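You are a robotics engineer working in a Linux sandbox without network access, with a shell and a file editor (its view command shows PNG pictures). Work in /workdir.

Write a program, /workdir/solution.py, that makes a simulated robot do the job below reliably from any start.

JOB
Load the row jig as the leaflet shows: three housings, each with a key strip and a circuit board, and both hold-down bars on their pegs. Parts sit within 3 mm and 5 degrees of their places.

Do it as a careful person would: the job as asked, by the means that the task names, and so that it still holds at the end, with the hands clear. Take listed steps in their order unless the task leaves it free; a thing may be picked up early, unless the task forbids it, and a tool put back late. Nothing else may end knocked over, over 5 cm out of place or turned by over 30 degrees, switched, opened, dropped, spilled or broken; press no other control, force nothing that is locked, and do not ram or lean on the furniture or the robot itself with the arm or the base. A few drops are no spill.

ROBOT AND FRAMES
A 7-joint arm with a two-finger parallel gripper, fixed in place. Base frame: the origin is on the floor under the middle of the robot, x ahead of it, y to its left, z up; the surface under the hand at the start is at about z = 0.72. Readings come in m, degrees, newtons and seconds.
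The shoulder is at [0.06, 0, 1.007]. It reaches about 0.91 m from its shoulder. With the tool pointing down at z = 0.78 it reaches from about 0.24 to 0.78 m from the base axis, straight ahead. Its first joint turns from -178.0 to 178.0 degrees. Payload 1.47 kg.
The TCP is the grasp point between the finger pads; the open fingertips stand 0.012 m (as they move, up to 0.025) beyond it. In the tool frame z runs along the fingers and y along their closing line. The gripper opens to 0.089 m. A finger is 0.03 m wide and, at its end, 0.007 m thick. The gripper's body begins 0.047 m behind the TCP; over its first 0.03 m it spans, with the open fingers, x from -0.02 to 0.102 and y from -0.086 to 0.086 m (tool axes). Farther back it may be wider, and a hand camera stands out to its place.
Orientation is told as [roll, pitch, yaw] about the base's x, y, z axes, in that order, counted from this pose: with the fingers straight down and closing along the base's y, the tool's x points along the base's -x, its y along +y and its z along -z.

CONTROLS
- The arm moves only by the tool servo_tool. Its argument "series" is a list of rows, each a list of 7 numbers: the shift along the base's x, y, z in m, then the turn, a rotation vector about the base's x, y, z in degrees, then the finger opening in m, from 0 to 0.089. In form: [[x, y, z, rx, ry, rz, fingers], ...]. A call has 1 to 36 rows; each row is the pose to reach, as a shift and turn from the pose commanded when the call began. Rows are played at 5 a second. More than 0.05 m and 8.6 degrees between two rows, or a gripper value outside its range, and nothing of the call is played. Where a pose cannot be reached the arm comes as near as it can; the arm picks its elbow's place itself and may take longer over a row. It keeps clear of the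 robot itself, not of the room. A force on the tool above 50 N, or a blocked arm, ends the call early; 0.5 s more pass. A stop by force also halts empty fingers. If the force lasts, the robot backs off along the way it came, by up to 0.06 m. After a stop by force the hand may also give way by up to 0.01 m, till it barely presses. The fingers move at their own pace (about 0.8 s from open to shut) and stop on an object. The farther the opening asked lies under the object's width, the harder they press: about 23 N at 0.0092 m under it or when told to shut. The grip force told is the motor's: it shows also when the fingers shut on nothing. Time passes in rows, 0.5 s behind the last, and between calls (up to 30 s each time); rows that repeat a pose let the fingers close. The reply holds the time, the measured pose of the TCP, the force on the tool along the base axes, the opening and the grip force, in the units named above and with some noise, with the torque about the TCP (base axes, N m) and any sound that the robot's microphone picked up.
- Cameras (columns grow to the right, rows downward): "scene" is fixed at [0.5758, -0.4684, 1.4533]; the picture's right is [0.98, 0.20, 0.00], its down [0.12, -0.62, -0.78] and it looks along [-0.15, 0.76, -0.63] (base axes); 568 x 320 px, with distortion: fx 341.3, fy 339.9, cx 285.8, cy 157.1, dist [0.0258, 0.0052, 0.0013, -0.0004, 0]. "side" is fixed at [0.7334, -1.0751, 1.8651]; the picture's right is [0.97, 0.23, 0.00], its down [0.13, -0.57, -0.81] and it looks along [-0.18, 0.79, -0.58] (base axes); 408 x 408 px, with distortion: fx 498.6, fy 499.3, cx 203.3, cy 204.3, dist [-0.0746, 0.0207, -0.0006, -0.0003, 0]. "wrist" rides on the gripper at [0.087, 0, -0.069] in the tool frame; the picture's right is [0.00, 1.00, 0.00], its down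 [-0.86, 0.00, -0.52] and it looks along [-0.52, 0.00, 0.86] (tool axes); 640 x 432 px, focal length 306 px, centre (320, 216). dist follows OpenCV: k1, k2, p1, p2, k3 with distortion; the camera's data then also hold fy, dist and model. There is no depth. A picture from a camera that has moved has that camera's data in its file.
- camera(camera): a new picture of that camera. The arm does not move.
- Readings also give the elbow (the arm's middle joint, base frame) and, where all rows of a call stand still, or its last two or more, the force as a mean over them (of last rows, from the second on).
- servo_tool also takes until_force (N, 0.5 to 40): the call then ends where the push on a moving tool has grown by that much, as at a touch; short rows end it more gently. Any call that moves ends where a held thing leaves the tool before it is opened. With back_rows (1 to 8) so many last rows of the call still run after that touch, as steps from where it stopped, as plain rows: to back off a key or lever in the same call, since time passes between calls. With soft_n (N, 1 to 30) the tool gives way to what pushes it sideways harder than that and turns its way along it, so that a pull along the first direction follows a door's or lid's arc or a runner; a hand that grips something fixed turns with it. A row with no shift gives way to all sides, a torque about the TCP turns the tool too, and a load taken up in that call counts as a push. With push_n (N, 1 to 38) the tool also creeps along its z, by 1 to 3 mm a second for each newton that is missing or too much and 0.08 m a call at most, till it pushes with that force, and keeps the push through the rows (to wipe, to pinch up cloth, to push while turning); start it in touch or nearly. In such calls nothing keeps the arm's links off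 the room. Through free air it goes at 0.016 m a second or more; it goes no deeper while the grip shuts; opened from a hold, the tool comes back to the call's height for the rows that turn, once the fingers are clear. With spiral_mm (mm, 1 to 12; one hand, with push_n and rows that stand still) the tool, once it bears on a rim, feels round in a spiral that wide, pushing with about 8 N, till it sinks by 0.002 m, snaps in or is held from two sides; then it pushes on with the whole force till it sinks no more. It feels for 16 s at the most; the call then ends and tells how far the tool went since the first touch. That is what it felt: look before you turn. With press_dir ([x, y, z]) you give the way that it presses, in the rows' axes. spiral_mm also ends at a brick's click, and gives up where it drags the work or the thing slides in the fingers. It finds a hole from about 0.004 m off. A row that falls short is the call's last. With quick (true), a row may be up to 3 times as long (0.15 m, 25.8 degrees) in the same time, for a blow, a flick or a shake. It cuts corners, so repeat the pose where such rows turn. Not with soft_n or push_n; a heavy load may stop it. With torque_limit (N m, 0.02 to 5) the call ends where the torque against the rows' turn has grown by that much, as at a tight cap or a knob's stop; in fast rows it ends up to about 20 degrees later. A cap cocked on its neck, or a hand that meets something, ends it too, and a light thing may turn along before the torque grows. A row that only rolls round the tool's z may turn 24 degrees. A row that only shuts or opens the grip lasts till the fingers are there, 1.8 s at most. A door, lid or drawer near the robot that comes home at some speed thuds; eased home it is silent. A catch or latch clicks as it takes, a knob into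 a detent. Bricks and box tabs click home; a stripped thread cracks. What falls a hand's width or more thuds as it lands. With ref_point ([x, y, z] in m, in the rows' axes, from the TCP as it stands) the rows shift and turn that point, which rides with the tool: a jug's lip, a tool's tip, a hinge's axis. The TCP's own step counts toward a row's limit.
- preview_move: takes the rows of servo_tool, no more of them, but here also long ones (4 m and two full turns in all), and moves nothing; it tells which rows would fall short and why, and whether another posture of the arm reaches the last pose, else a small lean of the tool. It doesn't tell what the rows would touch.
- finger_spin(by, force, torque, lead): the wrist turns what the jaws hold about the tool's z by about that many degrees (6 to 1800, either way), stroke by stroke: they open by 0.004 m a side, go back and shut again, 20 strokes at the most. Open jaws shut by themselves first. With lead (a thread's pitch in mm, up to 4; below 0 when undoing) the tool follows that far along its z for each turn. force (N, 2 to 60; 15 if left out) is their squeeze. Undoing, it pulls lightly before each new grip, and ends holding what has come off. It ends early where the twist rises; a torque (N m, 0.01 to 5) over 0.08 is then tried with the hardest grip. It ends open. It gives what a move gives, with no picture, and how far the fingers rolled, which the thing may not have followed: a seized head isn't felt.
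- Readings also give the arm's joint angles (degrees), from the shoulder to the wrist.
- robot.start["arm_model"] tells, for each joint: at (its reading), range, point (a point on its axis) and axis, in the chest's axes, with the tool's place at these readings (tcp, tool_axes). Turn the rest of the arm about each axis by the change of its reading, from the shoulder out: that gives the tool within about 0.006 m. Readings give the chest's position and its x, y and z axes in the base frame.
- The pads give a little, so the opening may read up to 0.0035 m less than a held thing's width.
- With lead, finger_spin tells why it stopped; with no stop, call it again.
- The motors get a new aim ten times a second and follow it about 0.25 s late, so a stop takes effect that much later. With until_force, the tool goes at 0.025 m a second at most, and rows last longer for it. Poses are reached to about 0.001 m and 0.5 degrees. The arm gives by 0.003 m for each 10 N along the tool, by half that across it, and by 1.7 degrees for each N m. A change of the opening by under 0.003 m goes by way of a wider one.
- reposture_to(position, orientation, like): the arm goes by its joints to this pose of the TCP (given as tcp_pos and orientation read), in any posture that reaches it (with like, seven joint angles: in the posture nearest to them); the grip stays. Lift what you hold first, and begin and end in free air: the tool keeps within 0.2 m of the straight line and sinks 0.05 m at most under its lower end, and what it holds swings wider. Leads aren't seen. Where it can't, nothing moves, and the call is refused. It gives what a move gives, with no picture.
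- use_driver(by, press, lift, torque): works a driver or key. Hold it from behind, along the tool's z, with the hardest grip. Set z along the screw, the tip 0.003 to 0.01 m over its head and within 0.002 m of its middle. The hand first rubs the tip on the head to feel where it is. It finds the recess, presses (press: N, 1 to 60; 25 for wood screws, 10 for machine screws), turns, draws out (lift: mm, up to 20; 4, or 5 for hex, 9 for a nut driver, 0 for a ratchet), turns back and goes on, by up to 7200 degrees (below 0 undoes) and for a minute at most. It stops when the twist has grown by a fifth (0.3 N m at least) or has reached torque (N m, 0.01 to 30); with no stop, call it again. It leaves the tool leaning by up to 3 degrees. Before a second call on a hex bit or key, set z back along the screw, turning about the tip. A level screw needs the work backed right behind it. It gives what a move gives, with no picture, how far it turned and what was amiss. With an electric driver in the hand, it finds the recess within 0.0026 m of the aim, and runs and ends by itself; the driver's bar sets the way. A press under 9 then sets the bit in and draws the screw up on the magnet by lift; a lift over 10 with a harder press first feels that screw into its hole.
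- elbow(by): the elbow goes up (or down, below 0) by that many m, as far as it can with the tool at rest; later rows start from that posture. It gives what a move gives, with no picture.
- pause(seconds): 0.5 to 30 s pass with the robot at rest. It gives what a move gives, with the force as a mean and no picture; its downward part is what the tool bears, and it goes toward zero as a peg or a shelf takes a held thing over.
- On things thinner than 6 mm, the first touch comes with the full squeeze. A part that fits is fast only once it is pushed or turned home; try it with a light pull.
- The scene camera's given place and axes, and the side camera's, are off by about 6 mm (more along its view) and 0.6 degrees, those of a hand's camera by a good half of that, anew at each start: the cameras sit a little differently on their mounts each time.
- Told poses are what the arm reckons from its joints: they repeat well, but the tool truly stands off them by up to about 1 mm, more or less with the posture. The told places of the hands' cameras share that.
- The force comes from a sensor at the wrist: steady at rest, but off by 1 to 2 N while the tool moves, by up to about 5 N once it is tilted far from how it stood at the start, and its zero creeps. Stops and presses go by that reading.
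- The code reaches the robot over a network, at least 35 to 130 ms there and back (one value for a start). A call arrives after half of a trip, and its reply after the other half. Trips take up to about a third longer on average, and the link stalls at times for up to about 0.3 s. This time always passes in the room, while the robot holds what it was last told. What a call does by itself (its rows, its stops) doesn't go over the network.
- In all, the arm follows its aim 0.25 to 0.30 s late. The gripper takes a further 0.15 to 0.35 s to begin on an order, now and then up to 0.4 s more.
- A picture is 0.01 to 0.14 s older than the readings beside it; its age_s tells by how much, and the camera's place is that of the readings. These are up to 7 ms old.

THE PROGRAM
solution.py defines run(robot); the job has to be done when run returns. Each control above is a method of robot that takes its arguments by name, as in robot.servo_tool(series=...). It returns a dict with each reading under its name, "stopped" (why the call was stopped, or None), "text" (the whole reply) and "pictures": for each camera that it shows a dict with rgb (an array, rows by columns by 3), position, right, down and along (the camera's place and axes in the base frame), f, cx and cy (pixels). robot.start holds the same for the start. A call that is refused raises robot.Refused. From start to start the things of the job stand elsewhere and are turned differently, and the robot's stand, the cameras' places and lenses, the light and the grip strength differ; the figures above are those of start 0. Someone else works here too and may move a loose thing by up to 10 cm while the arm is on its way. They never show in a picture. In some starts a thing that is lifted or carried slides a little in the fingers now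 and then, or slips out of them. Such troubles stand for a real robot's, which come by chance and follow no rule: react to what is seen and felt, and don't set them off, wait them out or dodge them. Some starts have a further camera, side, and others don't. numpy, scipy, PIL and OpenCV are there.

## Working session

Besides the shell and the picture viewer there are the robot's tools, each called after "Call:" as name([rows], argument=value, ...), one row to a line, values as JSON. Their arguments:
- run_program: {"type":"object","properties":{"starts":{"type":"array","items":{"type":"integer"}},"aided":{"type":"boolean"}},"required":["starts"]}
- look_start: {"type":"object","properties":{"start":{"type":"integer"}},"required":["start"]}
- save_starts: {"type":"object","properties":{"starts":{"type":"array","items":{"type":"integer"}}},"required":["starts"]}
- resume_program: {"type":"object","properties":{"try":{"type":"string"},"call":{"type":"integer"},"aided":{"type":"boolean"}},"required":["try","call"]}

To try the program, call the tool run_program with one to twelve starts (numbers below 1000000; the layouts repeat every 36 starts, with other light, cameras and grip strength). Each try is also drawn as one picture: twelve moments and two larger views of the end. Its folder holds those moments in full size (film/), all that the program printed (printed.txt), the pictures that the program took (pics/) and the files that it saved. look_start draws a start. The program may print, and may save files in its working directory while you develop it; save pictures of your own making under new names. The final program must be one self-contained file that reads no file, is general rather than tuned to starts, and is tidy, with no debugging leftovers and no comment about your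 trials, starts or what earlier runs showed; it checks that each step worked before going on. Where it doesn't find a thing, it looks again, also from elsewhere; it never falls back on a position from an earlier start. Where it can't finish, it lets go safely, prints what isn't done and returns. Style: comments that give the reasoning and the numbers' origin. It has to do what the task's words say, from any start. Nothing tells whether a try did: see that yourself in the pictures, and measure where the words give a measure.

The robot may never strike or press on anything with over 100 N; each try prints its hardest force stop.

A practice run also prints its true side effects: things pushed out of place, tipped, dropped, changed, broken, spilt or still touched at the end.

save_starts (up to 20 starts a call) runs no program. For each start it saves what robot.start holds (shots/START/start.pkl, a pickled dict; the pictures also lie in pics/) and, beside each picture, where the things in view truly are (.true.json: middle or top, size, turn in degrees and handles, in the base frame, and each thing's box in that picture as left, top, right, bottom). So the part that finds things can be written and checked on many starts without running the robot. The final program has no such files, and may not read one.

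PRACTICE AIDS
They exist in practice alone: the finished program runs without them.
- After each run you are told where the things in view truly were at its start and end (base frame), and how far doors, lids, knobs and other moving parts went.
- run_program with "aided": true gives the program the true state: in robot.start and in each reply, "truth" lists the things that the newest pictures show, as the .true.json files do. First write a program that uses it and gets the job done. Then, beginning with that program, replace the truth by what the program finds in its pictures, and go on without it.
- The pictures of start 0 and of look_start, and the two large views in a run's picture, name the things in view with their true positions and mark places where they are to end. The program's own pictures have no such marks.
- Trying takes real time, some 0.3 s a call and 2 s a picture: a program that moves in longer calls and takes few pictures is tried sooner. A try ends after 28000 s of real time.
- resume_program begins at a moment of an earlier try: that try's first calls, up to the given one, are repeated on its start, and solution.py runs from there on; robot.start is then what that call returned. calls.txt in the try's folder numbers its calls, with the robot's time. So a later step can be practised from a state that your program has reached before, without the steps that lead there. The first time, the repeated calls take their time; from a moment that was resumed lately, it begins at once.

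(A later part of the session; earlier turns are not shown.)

```bash
cd /workdir/dev; cat job.py
```

```text
# ---------------------------------------------------------------- the parts and their places

# A way to take a part, in its frame and in mm: where the fingertips go, the heading of the tool's x,
# the width between the pads, the gap a side on the way down, by how much the tips may end too high,
# and how much this grip is disliked. A grip with `rolls` is for a part that has rolled over by so many degrees:
# the hand then stays upright, with its tips 5 mm below the given point.
Grip = namedtuple('Grip', 'x y z yaw width gap spare cost rolls', defaults=[None])

# lies: the usual height of its origin when loose; half: half its length and width; alike: looks the same when turned
# by 180 degrees; sure, good: scores from which a fit is believed, and is not bettered by trying on;
# entry: from how high above its place it can first touch the jig; off: how far from its place it may be measured
# and still count as seated: the job's 3 mm, less twice the error of measuring; aim: where it is put, from its place;
# rests: the other rolls, in degrees, at which it can come to rest.
Kind = namedtuple('Kind', 'name shape grips lies half alike sure good entry off aim rests',
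                  defaults=[2.2 * MM, np.eye(4), ()])

LENGTHWISE = np.pi / 2
JIG = jig_shape()
HOUSING = Kind('housing', housing_shape(),
               # Beyond 55 mm from the middle the fingers would meet the nest's guides.
               [Grip(x, 0, 3, 0, 69.5, 6, 8, abs(x) / 30) for x in (0, -25, 25, -50, 50)],
               lies=0, half=(0.125, 0.034), alike=False, sure=0.55, good=0.7, entry=0.022,
               off=5 * MM)      # its nest leaves it 1.2 mm of play, and outside the nest it lies 15 mm too high
STRIP = Kind('key strip', strip_shape(),
             [Grip(x, 0, 1.5, 0, 16, 4.5, 4.5, abs(x) / 30) for x in (0, -15, 15, -30, 30, -45, 45, -58, 58)]
             + [Grip(x, 0, 5.5, 0, 14, 5, 4, 6 + abs(x) / 30, rolls=(0, 110)) for x in (0, -15, 15, -45, 45)],
             lies=0.011, half=(0.0656, 0.008), alike=True, sure=0.6, good=0.8, entry=0.004, rests=(-55, 55))
BOARD = Kind('circuit board', board_shape(),
             # By its edges; by the connectors only where the fingers have no room beside it.
             [Grip(x, 0, -7, 0, 59, 4, 3, abs(x) / 10) for x in (0, -12, 12, -25, 25)]
             + [Grip(49.5, -4, 1, LENGTHWISE, 7, 5, 2.5, 6)],
             lies=0.017, half=(0.0735, 0.029), alike=False, sure=0.45, good=0.7, entry=0.008,
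             aim=mm(-0.4, 0.3, 0))      # away from the ribs on the housing's front wall and beside its right post
BAR = Kind('hold-down bar', bar_shape(),
           # By the knob; by the bar itself only where the knob can't be had.
           [Grip(0, 0, 11.5, 0, 18, 11, 8, 0)]
           + [Grip(0, 0, z, LENGTHWISE, 18, 8, 3.5, z / 8, rolls=(20, 110)) for z in (28, 35)]
           + [Grip(x, 0, 5, 0, 14, 7, 5, 8, rolls=(0, 180)) for x in (-44, 44)]
           + [Grip(0, 0, 5, 0, 14, 7, 5, 0, rolls=(110, 180))],
           lies=0, half=(0.143, 0.008), alike=True, sure=0.7, good=0.8, entry=0.027, rests=(-90, 90, 180))
KINDS = [HOUSING, STRIP, BOARD, BAR]

# A part's place: in the frame of the jig, or of the housing in the seat `base`.
Seat = namedtuple('Seat', 'name kind base offset')


def leaflet():
    """The places in the leaflet's order: housings, strips, boards, bars.
    A strip's keys lie in the housing's holes, a board's holes over its bosses, a bar's holes on the pegs."""
    nests = {row: Seat(f'{row} housing', HOUSING, None, mm(0, y, 10.2))
             for row, y in (('front', -88), ('middle', 0), ('back', 88))}
    seats = list(nests.values())
    seats += [Seat(f'{row} key strip', STRIP, nest, mm(0, 21.2, 3.5)) for row, nest in nests.items()]
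    seats += [Seat(f'{row} circuit board', BOARD, nest, mm(0, 1.4, 16)) for row, nest in nests.items()]
    return seats + [Seat(f'{side} hold-down bar', BAR, None, mm(x, -0.8, 31.2) @ flat(0, 0, 0, np.pi / 2))
                    for side, x in (('left', -93.5), ('right', 93.5))]


class Part:
    """A part as last seen. It is in `doubt` once something may have moved it, and `passed` from when it
    was seen to sit until the hand touches it again."""

    def __init__(self, kind, T):
        self.kind, self.pose = kind, T
        self.seat = None
        self.doubt = self.passed = False

    def face(self, T):
        """Counts a part that looks the same both ways as pointing the way of T."""
        if self.kind.alike and self.pose[:3, 0] @ T[:3, 0] < 0:
            self.pose = self.pose @ flat(0, 0, 0, np.pi)

    def is_at(self, T):
        """Whether a part of this kind at T would have to be this very one. Long edges also fit when they are
        shifted along themselves, or along the line of sight."""
        D = inv(rolled(self.pose, -roll_of(self.pose))) @ rolled(T, -roll_of(T))
        along, across, above = np.abs(D[:3, 3])
        return abs(D[1, 0]) < np.sin(12 * DEG) and along < 1.5 * self.kind.half[0] and across < 7 * MM + 0.3 * above

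    def corners(self):
        return np.array([(*(np.array(self.kind.half) * signs), 0) for signs in product((-1, 1), repeat=2)])


def hand(grip, flip, pitch, roll, part_roll=0):
    """The tool's pose in the part's frame."""
    turn = flat(0, 0, 0, grip.yaw + flip * np.pi) @ pose(turn=(roll, 0, 0)) @ pose(turn=(0, pitch, 0))
    if grip.rolls:
        tips = pose(turn=(-part_roll, 0, 0)) @ turn @ mm(0, 0, -5)
    else:       # a leaning hand is raised so that its lowest corner keeps the depth
        tips = mm(0, 0, 15 * abs(np.sin(pitch)) + grip.width / 2 * abs(np.sin(roll))) @ turn
    return mm(grip.x, grip.y, grip.z) @ tips @ flat(0, 0, tip_length(grip.width * MM), np.pi) @ DOWN


def least_roll(G):
    """How nearly level a hand that holds a part at G can set it down. By the size of its body and wrist, the hand
    can lean over the bench by 50 degrees with the camera up, by 25 with the camera down, and hardly sideways."""
    rolls = np.array(sorted(range(-180, 181), key=abs)) * DEG
    x, y, z = G[:3, :3].T @ (0 * rolls, np.sin(rolls), np.cos(rolls))       # the vertical, in the tool's axes
    can = (z < 0) & (x < np.sin(50 * DEG)) & (x > -np.sin(25 * DEG)) & (abs(y) < np.sin(6 * DEG))
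    return rolls[can.argmax()]


class Mishap(Exception):
    """A step did not work; the part has to be looked for and taken anew."""


# ---------------------------------------------------------------- the job

# How a part may lie after a fall, and how it may sit in the fingers without and with a slide.
FALLEN = np.array([8 * MM, 8 * MM, 10 * MM, 14 * DEG, 10 * DEG, 5 * DEG])
FIRM = np.array([0.4 * MM, 0.7 * MM, 0.4 * MM, 0.7 * DEG, 0.5 * DEG, 0.7 * DEG])
SLID = np.array([6 * MM, 1 * MM, 5 * MM, 2 * DEG, 6 * DEG, 1 * DEG])
# The arm's own error from one posture to another is up to 1 mm.
KNOWN = np.array([0.6 * MM, 0.6 * MM, 0.4 * MM, 0.1 * DEG, 0.1 * DEG, 0.15 * DEG])
# A fallen part may lie on the bench, on the tray, in a housing or on top of one.
HEIGHTS = np.array([2, 14, 26, 38]) * MM


class Job:
    def __init__(self, robot):
        self.robot = robot
        self.arm = Arm(robot)
        self.seats = leaflet()
        self.jig = None
        self.parts = []
        self.homes = []         # (kind, pose) where parts lay at first: free places, once these are gone
        self.failed = []        # (grip, tool pose) of the attempts that failed since a part was last taken
        self.held = None        # the pose, in the tool frame, of the part in the fingers
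        self.width = 0
        self.touched = False    # whether the hand has been at work since the last look over the whole jig

    def things(self, but=()):
        return [(JIG, self.jig)] + [(p.kind.shape, p.pose) for p in self.parts if p not in but]

    def part_in(self, name):
        return next((p for p in self.parts if p.seat == name), None)

    def next_seat(self):
        return next((seat for seat in self.seats if not self.part_in(seat.name)), None)

    def place_of(self, seat):
        if seat.base is None:
            return self.jig @ seat.offset
        # A housing lies flat on the jig; only its play in the nest is taken from the pictures, at its rim.
        T = inv(self.jig) @ self.part_in(seat.base.name).pose @ mm(0, 0, 20)
        return self.jig @ flat(T[0, 3], T[1, 3], 10.2 * MM, yaw_of(T)) @ seat.offset

    def sits(self, part, seat):
        """Tilt is judged by the corners' heights, since the roll of a narrow part is hard to see."""
        place = self.place_of(seat)
        off = part.kind.off + 0.6 * MM * part.passed        # the scatter of measuring is no reason to undo good work
        part.face(place)
        miss = inv(place) @ part.pose
        aside = np.hypot(*miss[:2, 3])
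        if part.kind is BOARD:      # nor may its play and that of its housing add up to more
            aside = max(aside, np.hypot(*(inv(self.jig @ seat.base.offset @ seat.offset) @ part.pose)[:2, 3]))
        return (aside < off and abs(yaw_of(miss)) < 3.5 * DEG and miss[2, 2] > 0
                and apply(miss, part.corners())[:, 2].max() < off and miss[2, 3] > -off - 1 * MM)

    # ------------------------------------------------------------ looking

    def find_jig(self):
        """Finds the jig, and from five views of it the hand camera's mounting error and colour cast."""
        arm = self.arm
        guesses = [T for name, picture in self.robot.start['pictures'].items() if name != 'wrist'
                   for _, T in search(JIG, [View(picture)], flat(0.2, 0, BENCH), (0.6, 0.8),
                                      np.arange(0, 90, 3) * DEG, 6 * MM, 1)]
        # Failing these, the hand camera goes round the bench within the arm's reach.
        guesses += [flat(0, 0, BENCH, a * DEG) @ flat(0.5, 0, 0) for a in (0, 25, -25, 50, -50, 75, -75)]
        for guess in guesses:
            if not arm.travel(eye_pose(guess[:3, 3], azimuth(guess), 0.34, 12 * DEG)):
                continue
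            views = [arm.look()]
            T = search(JIG, views, flat(*guess[:3, 3]), (0.15, 0.15), np.arange(0, 180, 2) * DEG, 3 * MM, 1)[0][1]
            best = max((fit(JIG, T @ flat(0, 0, 0, k * np.pi / 2), views, LOOSE, FAR) for k in range(4)),
                       key=lambda f: f.score)
            if best.score < 0.55:
                continue
            T = flat(*best.pose[:2, 3], BENCH, yaw_of(best.pose))
            # Opposite views tell the camera's shift from the jig's; two side by side tell its roll from the jig's yaw.
            for turn, along, height, slant in ((0, 0, 0.23, 31), (90, 0.15, 0.28, 8), (90, -0.15, 0.28, 8),
                                               (180, 0, 0.23, 31)):
                arm.travel(eye_pose(apply(T, (along, 0, 0)), yaw_of(T) + turn * DEG, height, slant * DEG))
                views.append(arm.look())
            best = fit(JIG, T, views, LYING, ((12, ROUGH),) + FAR, mount=True)
            if best.score > 0.65:
                self.jig = best.pose
                arm.fix = inv(views[0].told) @ views[0].camera
                plate = apply(self.jig, np.array(list(product(range(-50, 51, 10), range(-50, 101, 10), [10]))) * MM)
                arm.gain = 170 / np.median(sample(views[0].rgb, views[0].project(plate)[None])[0], 0)
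                return True
        return False

    def look_at(self, T, height, shifts):
        """Pictures of a place from `height` above, the camera shifted by (along, across) the jig's rows."""
        u, v, _ = (inv(self.jig) @ T)[:3, 3]
        point = self.jig @ flat(u, min(v, 0.09), 0.015)      # no nearer to the leaflet behind the jig
        # Heading along the rows, the picture's wide side spans the bench; heading outward reaches farthest.
        headings = sorted(yaw_of(self.jig) + np.array([0, np.pi]), key=lambda h: abs(wrap(h - yaw_of(self.arm.tool))))
        options = [[flat(*self.jig[:3, :2] @ shift) @ eye_pose(point[:3, 3], heading, height, slant * DEG)
                    for shift in shifts]
                   for heading in headings + [azimuth(point)] for slant in (10, 20, 0, 30, -15)]
        poses = min(options, key=lambda poses: sum(
            max(0, abs(stretch(P) - 0.65) - 0.3) + max(0, abs(roll_joint(P)) - 2.2) for P in poses))
        views = []
        for P in poses:
            self.arm.travel(P)
            views.append(self.arm.look())
        # Where the jig is in sight, it shows by how much the arm is off in this posture.
        seen = fit(JIG, self.jig, masked(views, self.things()[1:]), 2 * KNOWN, NEAR)
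        if seen.score > 0.6 and seen.seen > 0.3 * len(views):
            for view in views:
                view.camera = self.jig @ inv(seen.pose) @ view.camera
        return views

    def look_round(self, T, height=0.22):
        """Three views from the corners of a triangle, which give heights and tilts too."""
        return self.look_at(T, height, np.array([(0.055, -0.03), (0, 0.05), (-0.055, -0.03)]))

    def scan(self, kind, views, centre, half_size, fallen, count):
        """Replaces what is known of the loose parts of a kind in this region by what the views show.
        Parts that may have `fallen` are also looked for at other heights and on their other sides."""
        region = flat(*centre[:2, 3], BENCH, yaw_of(self.jig))
        self.parts = [p for p in self.parts if p.kind is not kind or p.seat
                      or (np.abs((inv(region) @ p.pose)[:2, 3]) > half_size).any()]
        yaws = np.arange(0, 360 if kind is BOARD else 180, 2) * DEG
        rough = sorted((hit for z in (HEIGHTS if fallen else [kind.lies])
                        for hit in search(kind.shape, views, raised(region, z), half_size, yaws, 2 * MM, count)),
                       key=lambda hit: -hit[0])
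        views = masked(views, self.things(but=[p for p in self.parts if p.doubt or p.kind is kind]))
        fits = []
        for score, T in rough:
            known = [p for p in self.parts if p.kind is kind]
            known += [Part(kind, f.pose) for f in fits if f.score >= kind.good]
            if score < 0.2 or any(p.is_at(T) for p in known):
                continue
            ways = [T, T @ flat(0, 0, 0, np.pi)] if kind is HOUSING else [T]
            best = max((refit(kind.shape, way, views, LOOSE, kind.good, 1) for way in ways), key=lambda f: f.score)
            # A bar looks much the same from below, so once a grip has failed every way up is tried.
            if score > 0.3 and (best.score < kind.good or self.failed):
                ways += [rolled(T, roll * DEG) for roll in kind.rests if fallen]
                best = max([best] + [refit(kind.shape, way, views, FALLEN, kind.good, 6) for way in ways],
                           key=lambda f: f.score)
            fits.append(best)
        for f in sorted(fits, key=lambda f: -f.score):
            # Seen edge on, an outline shrinks to a line that fits almost anywhere.
            if (f.score >= kind.sure and f.seen > 0.6 and tilt_of(f.pose @ kind.shape.upper_side(f.pose)[0]) < 70 * DEG
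< truncated lines 250-383 >
... it stays where it was seen.
        miss = (inv(arm.tool) @ above(0))[:3, 3] * (1, 0, 1)
        self.held, self.width = pose(miss) @ inv(G), arm.opening
        taken = arm.tool
        self.hold(part, raised(taken, 0.02), step=0.01)
        if not (grip.rolls or self.watch(part)):
            self.hold(part, taken, until_force=3)
            self.let_go()
            raise Mishap('it does not sit right in the fingers')
        self.failed.clear()
        return not grip.rolls

    def hold(self, part, *targets, **options):
        """A move with a part in the fingers, which close further if it is gone."""
        arrived = self.arm.move(*targets, **options)
        self.check_hold(part)
        return arrived

    def check_hold(self, part):
        part.pose = self.arm.tool @ self.held
        if self.arm.opening < self.width - 3.5 * MM:
            part.pose, self.held = self.arm.earlier @ self.held, None
            raise Mishap('it slipped out of the fingers')

    def watch(self, part):
        """Measures how the part sits in the fingers; gives the view, or None if it isn't made out."""
        kind, view = part.kind, self.arm.look()
        self.check_hold(part)
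        guess = view.tool @ self.held
        found = fit(kind.shape, guess, [view], FIRM, NEAR)
        slid = refit(kind.shape, guess, [view], SLID, kind.good, 0 if found.score >= kind.good else 16)
        if slid.score > found.score + 0.06:
            found = slid
        if found.score < kind.sure:
            return None
        self.held, part.pose = inv(view.tool) @ found.pose, found.pose
        return view

    def let_go(self):
        """Eases the grip first, or the pads would flick a light part round as they spring back.
        Opens by just 3 mm a side, since the fingers stand close to other things, and rises clear."""
        self.arm.fingers(self.width - 3 * MM)
        self.arm.fingers(self.width + 6 * MM)
        self.held = None
        self.arm.move(raised(self.arm.tool, 0.035), step=0.015, hold=0)

    # ------------------------------------------------------------ carrying and placing

    def route(self, part, goal):
        """The corners of the part's way, at the bench's height. It first goes across to the goal's row
        and then along it, and so passes over no other row."""
        start, end = inv(self.jig) @ part.pose, inv(self.jig) @ goal
        (u, v), (u_end, v_end) = start[:2, 3], end[:2, 3]
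        corners = [(u, v, start)]
        far = abs(u - u_end) > 0.06
        u = np.clip(u, -0.33, 0.33) if far else u
        if apart(start, end)[1] > 30 * DEG:
            # A wide turn is made level with the jig's middle, away from the leaflet and the robot.
            corners += [(u, 0, start), (u, 0, end)]
        if far:
            row = v_end - 0.02 * (part.kind is STRIP)       # a strip that slips should land inside its housing
            corners += [(u, row, end), (u_end, row, end)]
        return [self.jig @ pose((x, y, 0), turn_of(like)) for x, y, like in corners + [(u_end, v_end, end)]]

    def carry(self, part, goal):
        """Brings the part over the goal, just high enough, so that nothing comes to harm if it slips."""
        corners = self.route(part, goal)
        way = [corners[0] @ inv(self.held)]
        for P in corners[1:]:
            T = P @ inv(self.held)
            if apart(way[-1], T)[1] > 30 * DEG:     # the turn is made about the part's middle
                middle = halfway(way[-1], T)
                way.append(flat(*(P - middle @ self.held)[:3, 3]) @ middle)
            way.append(T)
        relief = Relief(self.jig, self.things(but=[part]), margin=3)
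        points = np.vstack([apply(self.held, faces(part.kind.shape.boxes, 5 * MM)), finger_points(self.width), BODY])
        needed = max(relief.depth(T, points) for A, B in zip(way, way[1:]) for T in leg(A, B, 4 * MM))
        # The parts' rest, which isn't in the relief, is 15 mm high; 8 mm allow for a slide in the fingers.
        height = max(needed + 8 * MM, 0.027, goal[2, 3] - self.jig[2, 3] + part.kind.entry)
        way = [raised(T, height) for T in way]
        # Slowly with a strip, which would tumble if it fell at speed.
        if not self.hold(part, *way, step=0.015 if part.kind is STRIP else 0.03):
            raise Mishap('the way is blocked')

    def release_pose(self, part, place):
        """Where the part is to be let go. The fingers that hold a strip or a board stand over the housing's
        rim; it is brought down until they almost touch, and falls level for the last centimetre or so."""
        depth = Relief(self.jig, self.things(but=[part])).depth(place @ inv(self.held), finger_points(self.width))
        return raised(place, depth + 2 * MM if depth > 3 * MM else 0)

    def seen_place(self, seat, view):
        """The seat's place as this one picture has it. Where the part is measured in the same picture,
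        the errors of arm and camera cancel."""
        base = self.part_in(seat.base.name) if seat.base else None
        known = self.place_of(seat) @ inv(seat.offset)
        others = [(p.kind.shape, p.pose) for p in self.parts if p is not base]
        seen = fit(base.kind.shape if base else JIG, known, masked([view], others), KNOWN * (2, 2, 1, 1, 1, 2), NEAR)
        return (seen.pose if seen.score > 0.5 else known) @ seat.offset

    def put(self, part, seat):
        """Lines the carried part up over its place and lowers it. Tells whether it got there."""
        arm, kind = self.arm, part.kind
        blocked = 0
        for tries in range(16):
            view = self.watch(part)
            if not view:
                return False
            place = self.seen_place(seat, view) @ kind.aim
            goal = self.release_pose(part, place)
            hangs = goal[2, 3] > place[2, 3]
            down, corners = goal @ inv(self.held), apply(self.held, part.corners())
            if tilt_of(down @ DOWN) > 40 * DEG:
                return False
            miss = apply(view.tool, corners) - apply(down, corners)
            aside, high = np.linalg.norm(miss[:, :2], axis=1).max(), miss[:, 2]
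            # A strip's keys have 0.6 mm of play. Where the arm doesn't manage that, more and more has to do.
            play = (0.5 + 0.1 * tries) * MM
            # What is 10 mm into guides or onto pegs finds the rest of its way.
            if aside < (play if hangs else 2 * MM) and high.max() < max(2.5 * MM, kind.entry - 10 * MM):
                return True
            if (aside < (2 * MM if hangs else play + 0.5 * MM) and high.max() < kind.entry + 2.5 * MM
                    and (high.min() > kind.entry - 2.5 * MM or hangs and not arm.stopped)):
                if blocked == 4:
                    return False
                if not self.hold(part, raised(down, 0 if hangs else -1 * MM), step=3 * MM, until_force=4):
                    blocked += 1
                elif hangs:
                    arm.settle(down, corners, 0.35 * MM)
            else:
                if high.min() < kind.entry - 3 * MM:
                    self.hold(part, raised(arm.tool, kind.entry - high.min()), step=0.01, hold=0)
                self.hold(part, raised(down, kind.entry), step=0.01, until_force=5)
                arm.settle(raised(down, kind.entry), corners, (1 if hangs else 0.6) * MM)
        return False

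    def rub_home(self, part, seat):
        """A strip whose keys have caught on the rims of their holes lies too close to the wall to be gripped.
        Dragged sideways it would only roll; rubbed lengthwise with the shut fingers, it yields to the least
        sideways push. So it is first brought level and then over the holes."""
        arm, place = self.arm, self.place_of(seat)
        G = min((hand(Grip(*[0] * 8), flip, 0, 0) for flip in (0, 1)), key=lambda G: abs(roll_joint(place @ G)))
        _, y, z = apply(inv(place) @ part.pose, (0, 0, 8.7 * MM))
        room = (-5.5 * MM, 2.5 * MM)        # for the fingers' 14 mm between the display's frame and the wall
        top = place @ flat(0, np.clip(y - 1 * MM, *room), z) @ G
        if not arm.travel(raised(top, 0.02), 0):
            raise Mishap('the hand does not get to it')
        arm.settle(raised(top, 0.02), finger_points(0), 0.7 * MM)
        arm.move(raised(top, -3 * MM), step=2 * MM, until_force=2)
        for _ in range(6):
            arm.move(arm.tool, hold=4, push_n=4)
            view = arm.look()
            found = refit(STRIP.shape, part.pose, [view], FALLEN, 0.9, 12)
            _, y, z = (inv(place) @ arm.tool @ inv(G))[:3, 3]
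            if found.score < STRIP.sure or z > 0.019:
                break
            part.pose = found.pose
            miss = inv(self.seen_place(seat, view)) @ part.pose
            if miss[2, 3] < 1.5 * MM:
                break
            roll = turn_of(miss)[0]
            push = np.sign(roll) * 2.5 * MM if abs(roll) > 6 * DEG else -miss[1, 3] - np.sign(miss[1, 3]) * 1 * MM
            # The bosses, 10.9 mm high, leave the fingers 5 mm to either side.
            stroke = (12 if z > 12.2 * MM else 3) * MM
            arm.move(*[place @ flat(x, np.clip(y + share * push, *room), z) @ G
                       for x, share in ((stroke, 0.3), (-stroke, 0.9), (0, 1))], step=3 * MM)
        arm.move(raised(arm.tool, 0.035), step=0.015, hold=0)

    def lay_aside(self, part):
        """Sets the part down on a free place where one of its kind lay, to be taken anew."""
        homes = [T for kind, T in self.homes if kind is part.kind]
        relief = Relief(self.jig, self.things(but=[part]), margin=5)
        points = faces(part.kind.shape.boxes, 5 * MM)
        home = min(homes, key=lambda T: 20 * max(0, relief.depth(T, points)) + apart(T, part.pose)[0]
                   + 10 * max(0, stretch(T @ inv(self.held)) - 0.97), default=part.pose)
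        if part.pose[:3, 0] @ home[:3, 0] < 0:
            home = home @ flat(0, 0, 0, np.pi)
        self.carry(part, home)
        self.hold(part, home @ inv(self.held), step=4 * MM, until_force=3)
        self.let_go()

    def turn_back(self, part):
        """Brings a part that has rolled over to the open bench where the housings lay, and turns it toward upright.
        Held lengthwise, it is turned by leaning the hand. Held across, it is set down and brushed over."""
        arm, G = self.arm, inv(self.held)
        relief = Relief(self.jig, self.things(but=[part]), margin=30)
        points, roll = faces(part.kind.shape.boxes, 5 * MM), least_roll(G)

        def cost(T):
            tool = rolled(T, roll) @ G
            return (50 * max(0, relief.depth(T, points)) + 20 * max(0, stretch(tool) - 0.9)
                    + 20 * max(0, np.abs(apply(inv(self.jig) @ T, points)[:, 1]).max() - 0.16)     # as far as the jig
                    + 0.3 * abs(roll_joint(tool)) + 0.1 * abs(wrap(yaw_of(T) - yaw_of(part.pose))))

        spot = min((T @ flat(0, 0, 0, turn * DEG) for kind, T in self.homes if kind is HOUSING
                    for turn in range(0, 360, 15)), key=cost)
        self.carry(part, rolled(spot, roll_of(part.pose)))
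        down, bench = rolled(spot, roll) @ G, Relief(self.jig, [])
        down = raised(down, bench.depth(down, np.vstack([apply(self.held, points), finger_points(self.width)])))
        self.hold(part, raised(down, 0.03), until_force=15)     # in a leaning hand the force reads up to 5 N off
        self.hold(part, raised(down, 1 * MM), step=4 * MM, until_force=3)
        part.pose = spot
        self.let_go()
        if abs(G[0, 1]) < 0.5:
            # At 11.5 mm a finger passes over an upright part, but meets the upper edge of one that leans.
            # A bar that stands on its knob would only slide; it is met above the knob.
            height = (24 if abs(roll) > 135 * DEG else 11.5) * MM
            start = flat(*spot[:2, 3], BENCH + height + tip_length(0.06), yaw_of(down @ DOWN)) @ DOWN
            arm.fingers(0.06)
            arm.move(start, pose(np.sign(roll) * 0.045 * spot[:3, 1]) @ start, step=6 * MM, until_force=5)
            arm.move(raised(arm.tool, 0.035), hold=0)

    # ------------------------------------------------------------ the whole

    def bring(self, part, seat):
        place = self.place_of(seat)
        miss = apply(inv(place) @ part.pose, part.corners()) - part.corners()
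        if part.kind is STRIP and (np.abs(miss) < (0.012, 0.009, 0.012)).all():
            return self.rub_home(part, seat)
        if not self.pick(part, place):
            return self.turn_back(part)
        self.carry(part, self.release_pose(part, place))
        if self.put(part, seat):
            self.let_go()
            part.pose = place
        else:
            self.lay_aside(part)

    def fill(self, seat, near):
        """One attempt at a seat, with the loose part that lies nearest to `near`. A part counts as seated only
        once new pictures show it there. Gives where the part was left, or None if there is none."""
        part = self.nearest(seat.kind, near)
        if part is None or self.next_seat() is not seat:
            return part and part.pose
        if self.sits(part, seat):
            part.seat, part.passed = seat.name, True
            return part.pose
        self.touched, part.passed = True, False
        try:
            self.bring(part, seat)
        except Mishap as mishap:
            print(f'{seat.name}: {mishap}')
            self.set_down()
        part.doubt = True
        return part.pose

    def set_down(self):
        """Lowers whatever is still in the fingers until it bears, and lets go."""
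        if self.held is not None:
            self.arm.move(raised(self.arm.tool, BENCH - (self.arm.tool @ self.held)[2, 3]), step=4 * MM, until_force=3)
            self.let_go()

    def load(self):
        """Fills the seats in order, looking over the jig after each of the leaflet's steps."""
        attempts = {seat.name: [] for seat in self.seats}
        while seat := self.next_seat():
            left_at = attempts[seat.name]
            left_at.append(self.fill(seat, left_at[-1] if left_at else self.place_of(seat)))
            if self.part_in(seat.name):
                if self.touched and all(self.part_in(s.name) for s in self.seats if s.kind is seat.kind):
                    self.touched = False
                    self.inspect(self.look_round(self.jig, 0.25), self.jig, 0.2)
            elif left_at[-1] is None or len(left_at) > 15:
                break


def run(robot):
    job = Job(robot)
    try:
        if job.find_jig():
            job.find_parts()
            job.load()
        else:
            print('The jig was not found.')
    except robot.Refused as refusal:
        print(f'The robot refused a move: {refusal}')
    job.set_down()
    job.arm.move(raised(job.arm.tool, max(0, ABOVE_ALL + 0.08 - job.arm.tool[2, 3])))
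    missing = [seat.name for seat in job.seats if not job.part_in(seat.name)]
    print(f'Not in place: {", ".join(missing)}.' if missing else 'The jig is loaded.')
```

```bash
cd /workdir/dev; sed -n 248,386p job.py
```

```text
            # Seen edge on, an outline shrinks to a line that fits almost anywhere.
            if (f.score >= kind.sure and f.seen > 0.6 and tilt_of(f.pose @ kind.shape.upper_side(f.pose)[0]) < 70 * DEG
                    and has_colour(kind.shape, f.pose, views)
                    and not any(p.kind is kind and p.is_at(f.pose) for p in self.parts)):
                self.parts.append(Part(kind, f.pose))

    def sweep(self, kinds, repeat):
        """Looks along the whole bench, to both sides of the jig. A repeated sweep is more thorough,
        and looks from other places."""
        stations = np.arange(-0.42, 0.5, 0.18) + 0.06 * (0, 0, -1, 1)[repeat]
        if (inv(self.jig) @ self.arm.tool)[0, 3] > 0:
            stations = stations[::-1]
        views = [view for u in stations for view in self.look_at(
            self.jig @ flat(u, 0, 0), 0.32, np.array([(0, -0.05), (0, 0.1)] if repeat else [(0, 0.02)]))]
        for kind in kinds:
            # No part is moved or falls as far as 0.2 m beyond where its kind lay; there, edges are those of cartons.
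            far = max((abs((inv(self.jig) @ T)[0, 3]) + 0.2 for k, T in self.homes if k is kind), default=0.64)
            self.scan(kind, views, self.jig @ flat(0, 0.06, 0), (min(far, 0.64), 0.32), repeat > 0, 12 if repeat else 7)

    def find_parts(self):
        self.sweep(KINDS, repeat=0)
        self.homes = [(p.kind, p.pose) for p in self.parts]

    def recheck(self, part):
        """Measures a part where it should be; if it is not there, searches the surroundings."""
        views = self.look_round(part.pose)
        found = refit(part.kind.shape, part.pose, masked(views, self.things(but=[part])), LOOSE, part.kind.good, 3)
        if found.score >= part.kind.good and not self.failed:
            part.pose, part.doubt = found.pose, False
        else:
            self.scan(part.kind, views, part.pose, (0.15, 0.15), True, 5)
        self.inspect(views, part.pose, 0.06)

    def nearest(self, kind, T):
        """The loose part of this kind that lies nearest to T, as just seen; None if there is none to be found."""
        repeat = 0
        while True:
            loose = [p for p in self.parts if p.kind is kind and not p.seat]
            part = min(loose, key=lambda p: apart(p.pose, T)[0], default=None)
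            if part and part.doubt:
                self.recheck(part)
            elif part or repeat == 3:
                return part
            else:
                repeat += 1
                self.sweep([kind], repeat)

    def inspect(self, views, centre, radius):
        """Looks whether the seated parts within this radius still sit."""
        for seat in self.seats:
            part = self.part_in(seat.name)
            if not part or apart(part.pose, centre)[0] > radius or part.kind is STRIP and any(
                    p.kind is BOARD and apart(p.pose, part.pose)[0] < 0.05 for p in self.parts):
                continue        # a board hides the strip under it
            if seat.base is None or self.part_in(seat.base.name):
                found = refit(part.kind.shape, part.pose, masked(views, self.things(but=[part])), LOOSE,
                              part.kind.good, 2)
                if found.seen < 0.4 * len(views):
                    continue
                before, part.pose = part.pose, found.pose
                if found.score >= part.kind.sure and self.sits(part, seat):
                    continue
                part.pose = before      # a closer look begins from the closer measurement
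            part.seat, part.doubt = None, True

    # ------------------------------------------------------------ taking

    def choose_grip(self, part, place):
        """The grip that has room and is within reach, both where the part lies and at its place."""
        relief = Relief(self.jig, self.things(but=[part]))
        route = [raised(P, 0.04) for P in self.route(part, place)]
        lies = roll_of(part.pose)
        grips = [g for g in part.kind.grips for low, high in [g.rolls or (0, 40)] if low <= abs(lies) / DEG <= high]
        options = []
        # Leaning along the pads adds reach; leaning a little across them makes room for one finger.
        pitches, rolls = (0, -10, -20, -30, 10, 20, 30), (0, -5, 5)
        for grip, flip, pitch, roll in product(grips or part.kind.grips, (0, 1), pitches, rolls):
            G = hand(grip, flip, pitch * DEG, roll * DEG, lies)
            take, leave = part.pose @ G, place @ G
            shut, wide = grip.width * MM, (grip.width + 2 * grip.gap) * MM
            short = max(0, relief.depth(take, np.vstack([finger_points(shut), finger_points(wide), BODY])) + 0.5 * MM)
            body = apply(inv(self.jig) @ take, BODY)
            cost = grip.cost + abs(pitch) / 8 + abs(roll) / 2 + 3 * short / (grip.spare * MM)
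            cost += 20 * (short > grip.spare * MM) + 50 * (body[:, 2].min() < 0.035)
            cost += 40 * max(0, body[:, 1].max() - 0.2)                     # the leaflet
            # What cannot be brought all the way is set down and taken anew, so the taking counts most.
            stages = [(2, [take, raised(take, 0.05)])]
            if grip.rolls and grip.yaw:
                cost += max(0, abs(least_roll(G)) - 35 * DEG) / (5 * DEG)   # from 35 degrees a bar falls upright
            if not grip.rolls:
                cost += max(0, relief.depth(leave, finger_points(shut))) / (4 * MM)
                cost += max(0, G[:3, 3] @ G[:3, 0]) / 0.02                  # the camera belongs over the longer end
                stages.append((1, [leave] + [P @ G for P in route]))
            for weight, poses in stages:
                reach, twist = np.max([(stretch(T), abs(roll_joint(T))) for T in poses], 0)
                cost += weight * (150 * max(0, reach - 0.95) + 30 * (reach > 0.992))
                cost += weight * max(0, twist - 115 * DEG) / (20 * DEG)
            # A failure tells against that very hold, and less against all of its style.
            for other, T in self.failed:
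                if (other.yaw, other.rolls) == (grip.yaw, grip.rolls) and np.abs(T - take)[:3, 3].max() < 0.07:
                    cost += 3 + 3 * (np.abs(T - take).max() < 0.01)
            options.append((cost, grip, G, min(short, grip.spare * MM)))
        return min(options, key=lambda option: option[0])[1:]

    def pick(self, part, place):
        """Takes the part and lifts it. Tells whether it is held so that it can be put in its place."""
        arm, kind = self.arm, part.kind
        grip, G, short = self.choose_grip(part, place)
        wide = (grip.width + 2 * grip.gap) * MM
        closing = (part.pose @ G)[:3, 1]
        up = np.cross(np.cross(closing, (0, 0, 1)), closing) / np.hypot(*closing[:2])      # along the pads

        def above(height):
            return pose(height * up) @ part.pose @ G

        # The part may have been moved meanwhile, so it is measured once more from right above.
        arrived = arm.travel(raised(above(0.015), 0.04), wide)
        found = refit(kind.shape, part.pose, masked([arm.look()], self.things(but=[part])), LYING, kind.good, 2)
        part.doubt = True
        self.failed.append((grip, above(0)))
        if found.score < kind.sure:
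            raise Mishap('it is not where it was')
        part.pose = found.pose
        clear = (grip.spare + 8) * MM
        if not (arrived and arm.move(above(clear), until_force=5)):
            raise Mishap('the hand does not get to it')
        arm.settle(above(clear), finger_points(wide), 1.2 * MM)
        arm.move(above(short), step=3 * MM, until_force=3)
        if (arm.tool - above(0))[:3, 3] @ up > (grip.spare + 0.5) * MM:
            raise Mishap('the fingers meet something')
        # 12 mm under the width gives the full grip force. A part that has rolled is less sure in its width.
        arm.fingers((grip.width - 12) * MM)
        if abs(arm.opening - grip.width * MM) > (7 if grip.rolls else 3.5) * MM:
            arm.fingers(wide)
            raise Mishap('the fingers did not close on it')
        # Closing centres the part between the pads; along them it stays where it was seen.
        miss = (inv(arm.tool) @ above(0))[:3, 3] * (1, 0, 1)
        self.held, self.width = pose(miss) @ inv(G), arm.opening
        taken = arm.tool
```

```bash
cd /workdir/dev; cat arm.py
```

```text
# ---------------------------------------------------------------- the arm

OPEN = 0.089
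SHOULDER = np.array([0.06, 0, 1.007])
ABOVE_ALL = BENCH + 0.12        # the TCP's height at which the fingers pass over a bar on top of the pegs


def azimuth(T):
    return np.arctan2(T[1, 3] - SHOULDER[1], T[0, 3] - SHOULDER[0])


def stretch(T):
    """How far the wrist is from the shoulder, as a share of the straight arm's 0.649 m.
    By the arm's model the wrist lies 0.247 m behind the TCP and 0.076 m beside the tool's axis."""
    flange = T[:3, 3] - 0.247 * T[:3, 2] - SHOULDER
    along = flange @ T[:3, 2]
    return np.hypot(along, np.linalg.norm(flange - along * T[:3, 2]) - 0.076) / 0.649


def roll_joint(T):
    """The last joint's angle for a tool that points down, with the elbow upright."""
    return wrap(azimuth(T) - yaw_of(T))


def raised(T, by):
    return flat(0, 0, by) @ T


def leg(A, B, step):
    """Poses along the straight way from A to B, at most `step` and 8 degrees apart."""
    shift, turn = B[:3, 3] - A[:3, 3], turn_of(B @ inv(A))
    count = int(max(np.linalg.norm(shift) / step, np.linalg.norm(turn) / (8 * DEG))) + 1
    return [pose(A[:3, 3] + share * shift, share * turn) @ pose(turn=turn_of(A))
            for share in np.arange(1, count + 1) / count]


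def halfway(A, B):
    """The middle between two tool poses, turning the way on which the last joint stays in its range."""
    turn = wrap(azimuth(B) - azimuth(A)) - (roll_joint(B) - roll_joint(A))
    return pose((A[:3, 3] + B[:3, 3]) / 2, (0, 0, turn / 2)) @ pose(turn=turn_of(A))


def eye_pose(point, heading, height, slant):
    """The tool pose at which the camera sees the point from `height` away, leaning by `slant`
    toward `heading`. The tool's x points that way too; at a slant of 31 degrees the tool is upright."""
    camera = (flat(*point, heading) @ pose(turn=(0, slant, 0)) @ flat(0, 0, height, -np.pi / 2)
              @ pose(turn=(np.pi, 0, 0)))
    return camera @ inv(MOUNT)


class Arm:
    """Moves the tool to poses in the base frame, and keeps the newest readings."""

    def __init__(self, robot):
        self.robot = robot
        self.grip = OPEN
        self.fix, self.gain = np.eye(4), np.ones(3)
        self.note(robot.start)

    def note(self, reply):
        self.tool = pose(reply['tcp_pos'], Rotation.from_euler('xyz', reply['orientation'], True).as_rotvec()) @ DOWN
        self.earlier = self.tool
        self.opening = reply['opening']
        self.joints = np.array(reply['joint angles'])
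        self.stopped = reply['stopped']

    def move(self, *targets, grip=None, step=0.04, hold=2, **options):
        """Goes along straight legs, `step` a row, and tells whether it got there.
        Rows count from the measured pose, so a lag of the joints behind their aim cancels."""
        self.grip = self.grip if grip is None else float(np.clip(grip, 0, OPEN))
        path = [self.tool]
        for target in targets:
            path += leg(path[-1], target, step)
        while len(path) > 1:
            start, part, path = path[0], path[1:34], path[33:]
            part += [part[-1]] * (hold if len(path) < 2 else 0)
            rows = [[*(T[:3, 3] - start[:3, 3]), *(turn_of(T @ inv(start)) / DEG), self.grip] for T in part]
            self.note(self.robot.servo_tool(series=np.array(rows).tolist(), **options))
            if self.stopped:
                # Fingers take about three rows to close on what has slipped out, which is when the arm stops.
                row = np.argmin([np.abs(T - self.tool).max() for T in part])
                self.earlier = part[max(0, row - 3)]
                return False
        return apart(self.tool, targets[-1])[0] < 5 * MM

    def settle(self, T, points, within):
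        """Nudges the tool until these points of it are within so much, sideways, of where T has them.
        Each move misses by a few tenths of a millimetre of its own, so only a share of the miss is made up."""
        for _ in range(10):
            if np.linalg.norm((apply(self.tool, points) - apply(T, points))[:, :2], axis=1).max() < within:
                break
            miss = inv(self.tool) @ T
            self.move(self.tool @ pose(0.7 * miss[:3, 3], 0.7 * turn_of(miss)))

    def fingers(self, opening):
        self.move(self.tool, grip=opening, hold=0)

    def swing(self, T):
        """Goes through free air by the joints, into the posture with the elbow upright."""
        like = [azimuth(T) / DEG, 0, 0, 110, 0, 70, roll_joint(T) / DEG]
        orientation = Rotation.from_matrix((T @ inv(DOWN))[:3, :3]).as_euler('xyz', True)
        self.note(self.robot.reposture_to(position=T[:3, 3].tolist(), orientation=orientation.tolist(),
                                          like=np.array(like).tolist()))
        self.note(self.robot.pause(seconds=0.5))

    def travel(self, T, grip=OPEN):
        """Takes the empty hand up, across above everything on the bench, and down to T."""
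        start, end = (raised(P, max(0, ABOVE_ALL - P[2, 3])) for P in (self.tool, T))
        if start[2, 3] > self.tool[2, 3] + 0.02:
            self.move(start, hold=0)
        if abs(self.joints[2]) > 30:        # the elbow has wandered off to one side
            self.note(self.robot.elbow(by=0.2))
        upright = abs(self.joints[2]) < 55 and abs(self.joints[6] * DEG - roll_joint(self.tool)) < 90 * DEG
        if upright and self.move(halfway(start, end), end, T, grip=grip):
            return True
        # The arm has wound itself up. A swing may stray and sink, so it is made above the leaflet's stand.
        start, end = (raised(P, max(0, BENCH + 0.33 - P[2, 3])) for P in (self.tool, end))
        self.move(start, grip=grip, hold=0)
        try:
            self.swing(end)
        except self.robot.Refused:
            return self.move(halfway(start, end), end, T)
        return self.move(T)

    def look(self):
        return View(self.robot.camera(camera='wrist')['pictures']['wrist'], self.opening, self.fix, self.gain)
```

```bash
cd /workdir/dev; sed -n 1,300p core.py
```

```text
"""Loads the row jig: three housings, a key strip and a circuit board in each, then both hold-down bars.

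There is no depth camera, so every thing is found and measured by laying a model of its edges onto pictures
from the hand camera. The models' dimensions are those of the jig and the parts; where they stand is always
taken from the pictures. A part is measured where it lies, again in the fingers together with its place,
and once more after it is let go. Only then does the next step begin; a part that was moved, slid, fell or
did not seat is looked for and taken anew.

Lengths are in m and angles in radians, except in the tables, which say so.
"""
import copy
from collections import namedtuple
from itertools import product

import cv2
import numpy as np
from scipy.spatial.transform import Rotation

MM = 0.001
DEG = np.pi / 180
BENCH = 0.72            # height of the work surface, from the robot's data


# ---------------------------------------------------------------- poses (4 x 4)

def pose(xyz=(0, 0, 0), turn=(0, 0, 0)):
    """A pose from a place and a rotation vector."""
    T = np.eye(4)
    T[:3, :3] = Rotation.from_rotvec(turn).as_matrix()
    T[:3, 3] = xyz
    return T


def flat(x, y, z, yaw=0.0):
    return pose((x, y, z), (0, 0, yaw))


def mm(x, y, z):
    return pose((x * MM, y * MM, z * MM))


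inv = np.linalg.inv


def apply(T, points):
    return np.asarray(points, float) @ T[:3, :3].T + T[:3, 3]


def turn_of(T):
    return Rotation.from_matrix(T[:3, :3]).as_rotvec()


def yaw_of(T):
    return np.arctan2(T[1, 0], T[0, 0])


def roll_of(T):
    return np.arctan2(T[2, 1], T[2, 2])


def rolled(T, angle):
    """Strips and bars roll about their long axis, which lies 5 mm over their origin."""
    return T @ mm(0, 0, 5) @ pose(turn=(angle, 0, 0)) @ mm(0, 0, -5)


def tilt_of(T):
    return np.arccos(np.clip(T[2, 2], -1, 1))


def wrap(angle):
    return (angle + np.pi) % (2 * np.pi) - np.pi


def apart(A, B):
    """Distance and angle between two poses."""
    D = inv(A) @ B
    return np.linalg.norm(D[:3, 3]), np.linalg.norm(turn_of(D))


# ---------------------------------------------------------------- the hand

# The tool with its fingers straight down, as the robot counts orientations.
DOWN = pose(turn=(0, np.pi, 0))
# The wrist camera (right, down, along) in the tool frame, as the robot tells it.
MOUNT = np.array([[0, -0.8560, -0.5169, 0.0866],
                  [1, 0, 0, 0],
                  [0, -0.5169, 0.8560, -0.0694],
                  [0, 0, 0, 1]])


def tip_length(opening):
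    """How far the fingertips stand beyond the TCP. They swing on 55 mm links,
    which gives the stated 12 mm when open and 25 mm when nearly shut."""
    return np.sqrt(0.055 ** 2 - (opening / 2 - 0.009) ** 2) - 0.030


def finger_boxes(opening):
    """What the fingers and their links hide, in the tool frame, with a margin."""
    w, tip = opening / 2 / MM, tip_length(opening) / MM
    side = [(-17, 17, w - 0.7, w + 8.5, tip - 60, tip + 1), (-17, 17, w, w + 14, tip - 60, tip - 14),
            (-20, 20, w, w + 26, tip - 70, tip - 38), (-20, 20, min(w, 20), 80, -70, tip - 50)]
    other = [(x0, x1, -y1, -y0, z0, z1) for x0, x1, y0, y1, z0, z1 in side]
    return np.array(side + other) * MM


def hidden(points, eye, boxes):
    """Which points have one of the boxes (x0, x1, y0, y1, z0, z1) between them and the eye."""
    if not len(boxes):
        return np.zeros(len(points), bool)
    ray = (eye - points)[:, None] + 1e-12
    a = (boxes[:, 0::2] - points[:, None]) / ray
    b = (boxes[:, 1::2] - points[:, None]) / ray
    enter, leave = np.minimum(a, b).max(2), np.maximum(a, b).min(2)
    return ((enter < leave) & (leave > 0) & (enter < 1)).any(1)


# ---------------------------------------------------------------- pictures

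class View:
    """A picture with its camera's pose. For the wrist camera, `fix` is the error of its mount
    and `gain` undoes its colour cast."""

    def __init__(self, picture, opening=None, fix=np.eye(4), gain=(1, 1, 1)):
        self.rgb = np.float32(np.asarray(picture['rgb']) * gain)
        self.told = np.eye(4)
        axes = np.array([picture['right'], picture['down'], picture['along']]).T
        self.told[:3, :3] = Rotation.from_matrix(axes).as_matrix()
        self.told[:3, 3] = picture['position']
        self.camera = self.told @ fix
        self.focal = np.array([picture['f'], picture.get('fy', picture['f'])])
        # The told centre counts from the picture's corner, arrays from the first pixel's middle.
        self.centre = np.array([picture['cx'], picture['cy']]) - 0.5
        self.dist = picture.get('dist')
        self.tool = self.told @ inv(MOUNT)
        self.blockers = [] if opening is None else [(self.tool, finger_boxes(opening))]
        self.layers = {}

    def project(self, points, camera=None):
        q = apply(inv(self.camera if camera is None else camera), points)
        xy = q[..., :2] / np.maximum(q[..., 2:], 0.005)
        if self.dist is not None:
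            k1, k2, p1, p2, k3 = self.dist
            x, y = xy[..., 0], xy[..., 1]
            r2 = np.minimum(x * x + y * y, 1.5)
            radial = 1 + r2 * (k1 + r2 * (k2 + r2 * k3))
            xy = np.stack([x * radial + 2 * p1 * x * y + p2 * (r2 + 2 * x * x),
                           y * radial + 2 * p2 * x * y + p1 * (r2 + 2 * y * y)], -1)
        return xy * self.focal + self.centre

    def shows(self, points, border=4):
        """Which points lie in the picture and not behind the hand or what it holds."""
        uv = self.project(points)
        size = np.array(self.rgb.shape[1::-1])
        seen = ((uv > border) & (uv < size - 1 - border)).all(1)
        for frame, boxes in self.blockers:
            back = inv(frame)
            seen[seen] = ~hidden(apply(back, points[seen]), apply(back, self.camera[:3, 3]), boxes)
        return seen

    def layer(self, name):
        """One number per pixel in which a kind of edge stands out."""
        if name not in self.layers:
            r, g, b = np.moveaxis(cv2.GaussianBlur(self.rgb, (0, 0), 0.7), 2, 0)
            total = r + g + b + 40
            self.layers[name] = {
                'light': lambda: 12 * np.sqrt(total / 3),       # the root lifts the black housings
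                'green': lambda: 300 * (g - (r + b) / 2) / total,
                'red': lambda: r - (g + b) / 2,
                'blue': lambda: b - r,
                # The strips are dark, and bluish without the bench's green; the tint is faint, so it is smoothed.
                'violet': lambda: cv2.GaussianBlur(
                    3 * np.clip(b - g - 1.5 * np.abs(g - r), -5, np.float32(20) * (total < 420)), (0, 0), 1),
            }[name]()
        return self.layers[name]


def sample(image, uv):
    uv = np.asarray(uv, np.float32)
    return cv2.remap(image, uv[..., 0], uv[..., 1], cv2.INTER_LINEAR, borderMode=cv2.BORDER_REPLICATE)


# ---------------------------------------------------------------- edge models

ROUGH, FINE = 1, 2      # an edge serves to find a thing from afar, to measure it closely, or both


class Shape:
    """A thing as points on its visible edges, and boxes that it fills; given in mm.

    Each edge point knows its outward direction, the layer in which it shows, and whether that
    layer is higher (+1) or lower (-1) inside, or either (0). `skirt` is the height of a wall
    under the edge that looks like the top: seen from outside, the wall's foot is the outline.
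    """

    def __init__(self):
        self.rows = []
        self.boxes = np.zeros((0, 6))
        self.colour = None
        self.sides = [(np.eye(4), self)]

    def other_side(self, *turns):
        """A new shape for what this one shows when it lies on another side: the side on which z points up
        in a frame that is turned by one of these (yaw, roll), in degrees."""
        side = Shape()
        self.sides += [(flat(0, 0, 0, yaw * DEG) @ pose(turn=(roll * DEG, 0, 0)), side) for yaw, roll in turns]
        return side

    def upper_side(self, T):
        return max(self.sides, key=lambda side: (T @ side[0])[2, 2])

    def add(self, xy, out, z, layer='light', sign=1, skirt=0, use=ROUGH | FINE):
        for p, n in zip(xy, out):
            self.rows.append(((p[0] * MM, p[1] * MM, z * MM), (n[0], n[1], 0), layer, sign, skirt * MM, use))
        self.points, self.out, self.layer, self.sign, self.skirt, self.use = map(np.array, zip(*self.rows))

    def path(self, corners, z, step=5, **look):
        """Straight edges through corners that are listed counter-clockwise."""
        corners = np.array(corners, float)
        for a, b in zip(corners, corners[1:]):
            length = np.linalg.norm(b - a)
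            count = max(1, round(length / step))
            out = (b - a)[::-1] * (1, -1) / length
            self.add([a + (b - a) * (k + 0.5) / count for k in range(count)], [out] * count, z, **look)

    def rectangle(self, x, y, half_x, half_y, z, **look):
        self.path([(x + i * half_x, y + j * half_y) for i, j in ((-1, -1), (1, -1), (1, 1), (-1, 1), (-1, -1))],
                  z, **look)

    def circle(self, x, y, radius, z, count=10, use=FINE, **look):
        angle = (np.arange(count) + 0.5) * 2 * np.pi / count
        out = np.c_[np.cos(angle), np.sin(angle)]
        self.add((x, y) + radius * out, out, z, use=use, **look)

    def paint(self, xs, ys, z, layer, least):
        """Points on its face, where the layer is at least so high: a third of what the part's colour gives."""
        self.colour = np.array(list(product(xs, ys, [z]))) * MM, layer, least

    def solid(self, x, y, half_x, half_y, z0, z1):
        self.boxes = np.vstack([self.boxes, np.array([x - half_x, x + half_x, y - half_y, y + half_y, z0, z1]) * MM])


def jig_shape():
    """Origin: on the bench under the middle nest; y points away from the label, to the back."""
    s = Shape()
    s.rectangle(0, -0.8, 151.8, 152.8, 10.2, step=10, layer='blue', sign=-1, skirt=10)
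    s.rectangle(0, -144.1, 60, 9, 10.8, step=8, use=FINE)         # the label
    s.solid(0, -0.8, 151, 152, 0, 9.7)
    for side in (-1, 1):
        guides = [(side * 137.8, y + 1.2, 5.2, 32) for y in (-88, 0, 88)]
        guides += [(side * 94, y, 22, half) for y, half in ((-127.5, 4.2), (-44, 8.6), (44, 8.6), (127.5, 4.2))]
        for x, y, half_x, half_y in guides:
            s.rectangle(x, y, half_x, half_y, 24.8, step=10, use=FINE)
            s.solid(x, y, half_x - 0.5, half_y - 0.5, 10, 24.3)
            s.solid(x, y, half_x - 3, half_y - 3, 24, 29)           # its tapered top
        for y in (-143.7, 142.1):
            s.circle(side * 93.5, y, 7, 31.2, sign=0)
            s.solid(side * 93.5, y, 4.5, 4.5, 10, 30)
            s.solid(side * 93.5, y, 2, 2, 30, 55)                   # the peg
    return s


def housing_shape():
    """Origin: under the middle; the row of key holes lies toward +y."""
    s = Shape()
    end = [(122, -34.5), (124, -26), (131, -22), (123, -10), (121, 0), (122, 12), (130, 24), (130, 34.5)]
    s.path(end + [(-x, y) for x, y in end[::-1]] + end[:1], 20, step=10, sign=-1, use=ROUGH)
    for side in (-1, 1):
        s.path([(-115 * side, -32.8 * side), (115 * side, -32.8 * side)], 19.7, step=10, sign=-1, use=FINE)
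        for x, y in ((23.2, 28.3), (23.2, 13.8), (69, 21.8)):       # the bosses that bear the board
            s.circle(side * x, y, 2.55, 14.4)
        s.solid(0, side * 33.6, 125, 0.5, 0, 19)
        s.solid(side * 124, 0, 0.5, 33, 0, 17)
    for x, y in ((-35.7, -12.6), (37.2, -12.6)):
        s.circle(x, y, 2.55, 14.4)
    for x, y, z in ((-109.7, 27.7, 27.3), (-79.8, 27.8, 29.3), (79.1, 25.9, 29.6), (118.2, 26.4, 22.6),
                    (107.4, -16.6, 28.5), (-107.9, -13.6, 30.1), (-56.7, -13.6, 30.4)):      # tall posts
        s.circle(x, y, 2.85, z)
        s.solid(x, y, 1.9, 1.9, 9, z - 0.5)
    s.path([(35, 8.4), (-35, 8.4)], 12.1, use=FINE)                 # the display's frame
    s.solid(0, 0, 120, 32, 0, 3)
    return s


def strip_shape():
    """Origin: level with the tips of the keys, which point down."""
    s = Shape()
    s.rectangle(0, 0, 65.6, 8, 8.7, layer='violet', use=ROUGH)
    for side in (-1, 1):
        for a, b in ((-63, -28), (-18, 18), (28, 63)):              # the edge between the notches
            s.path([(side * a, -side * 8), (side * b, -side * 8)], 8.7, sign=0, skirt=2, use=FINE)
        s.path([(side * 65.6, -side * 6), (side * 65.6, side * 6)], 8.7, step=3, sign=0, skirt=2, use=FINE)
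    for x in (-56.1, -33.45, -11.4, 11.4, 33.45, 56.1):
        s.circle(x, 0, 6.15, 8.8, count=12, sign=-1)                # the hollow behind a key
    s.paint((-45, -22, 0, 22, 45), (-2, 0, 2), 8.7, 'violet', 9)
    s.solid(0, 0, 64, 6.5, 6.5, 8.2)
    s.solid(0, 0, 60, 3, 0, 6.5)
    return s


def board_shape():
```

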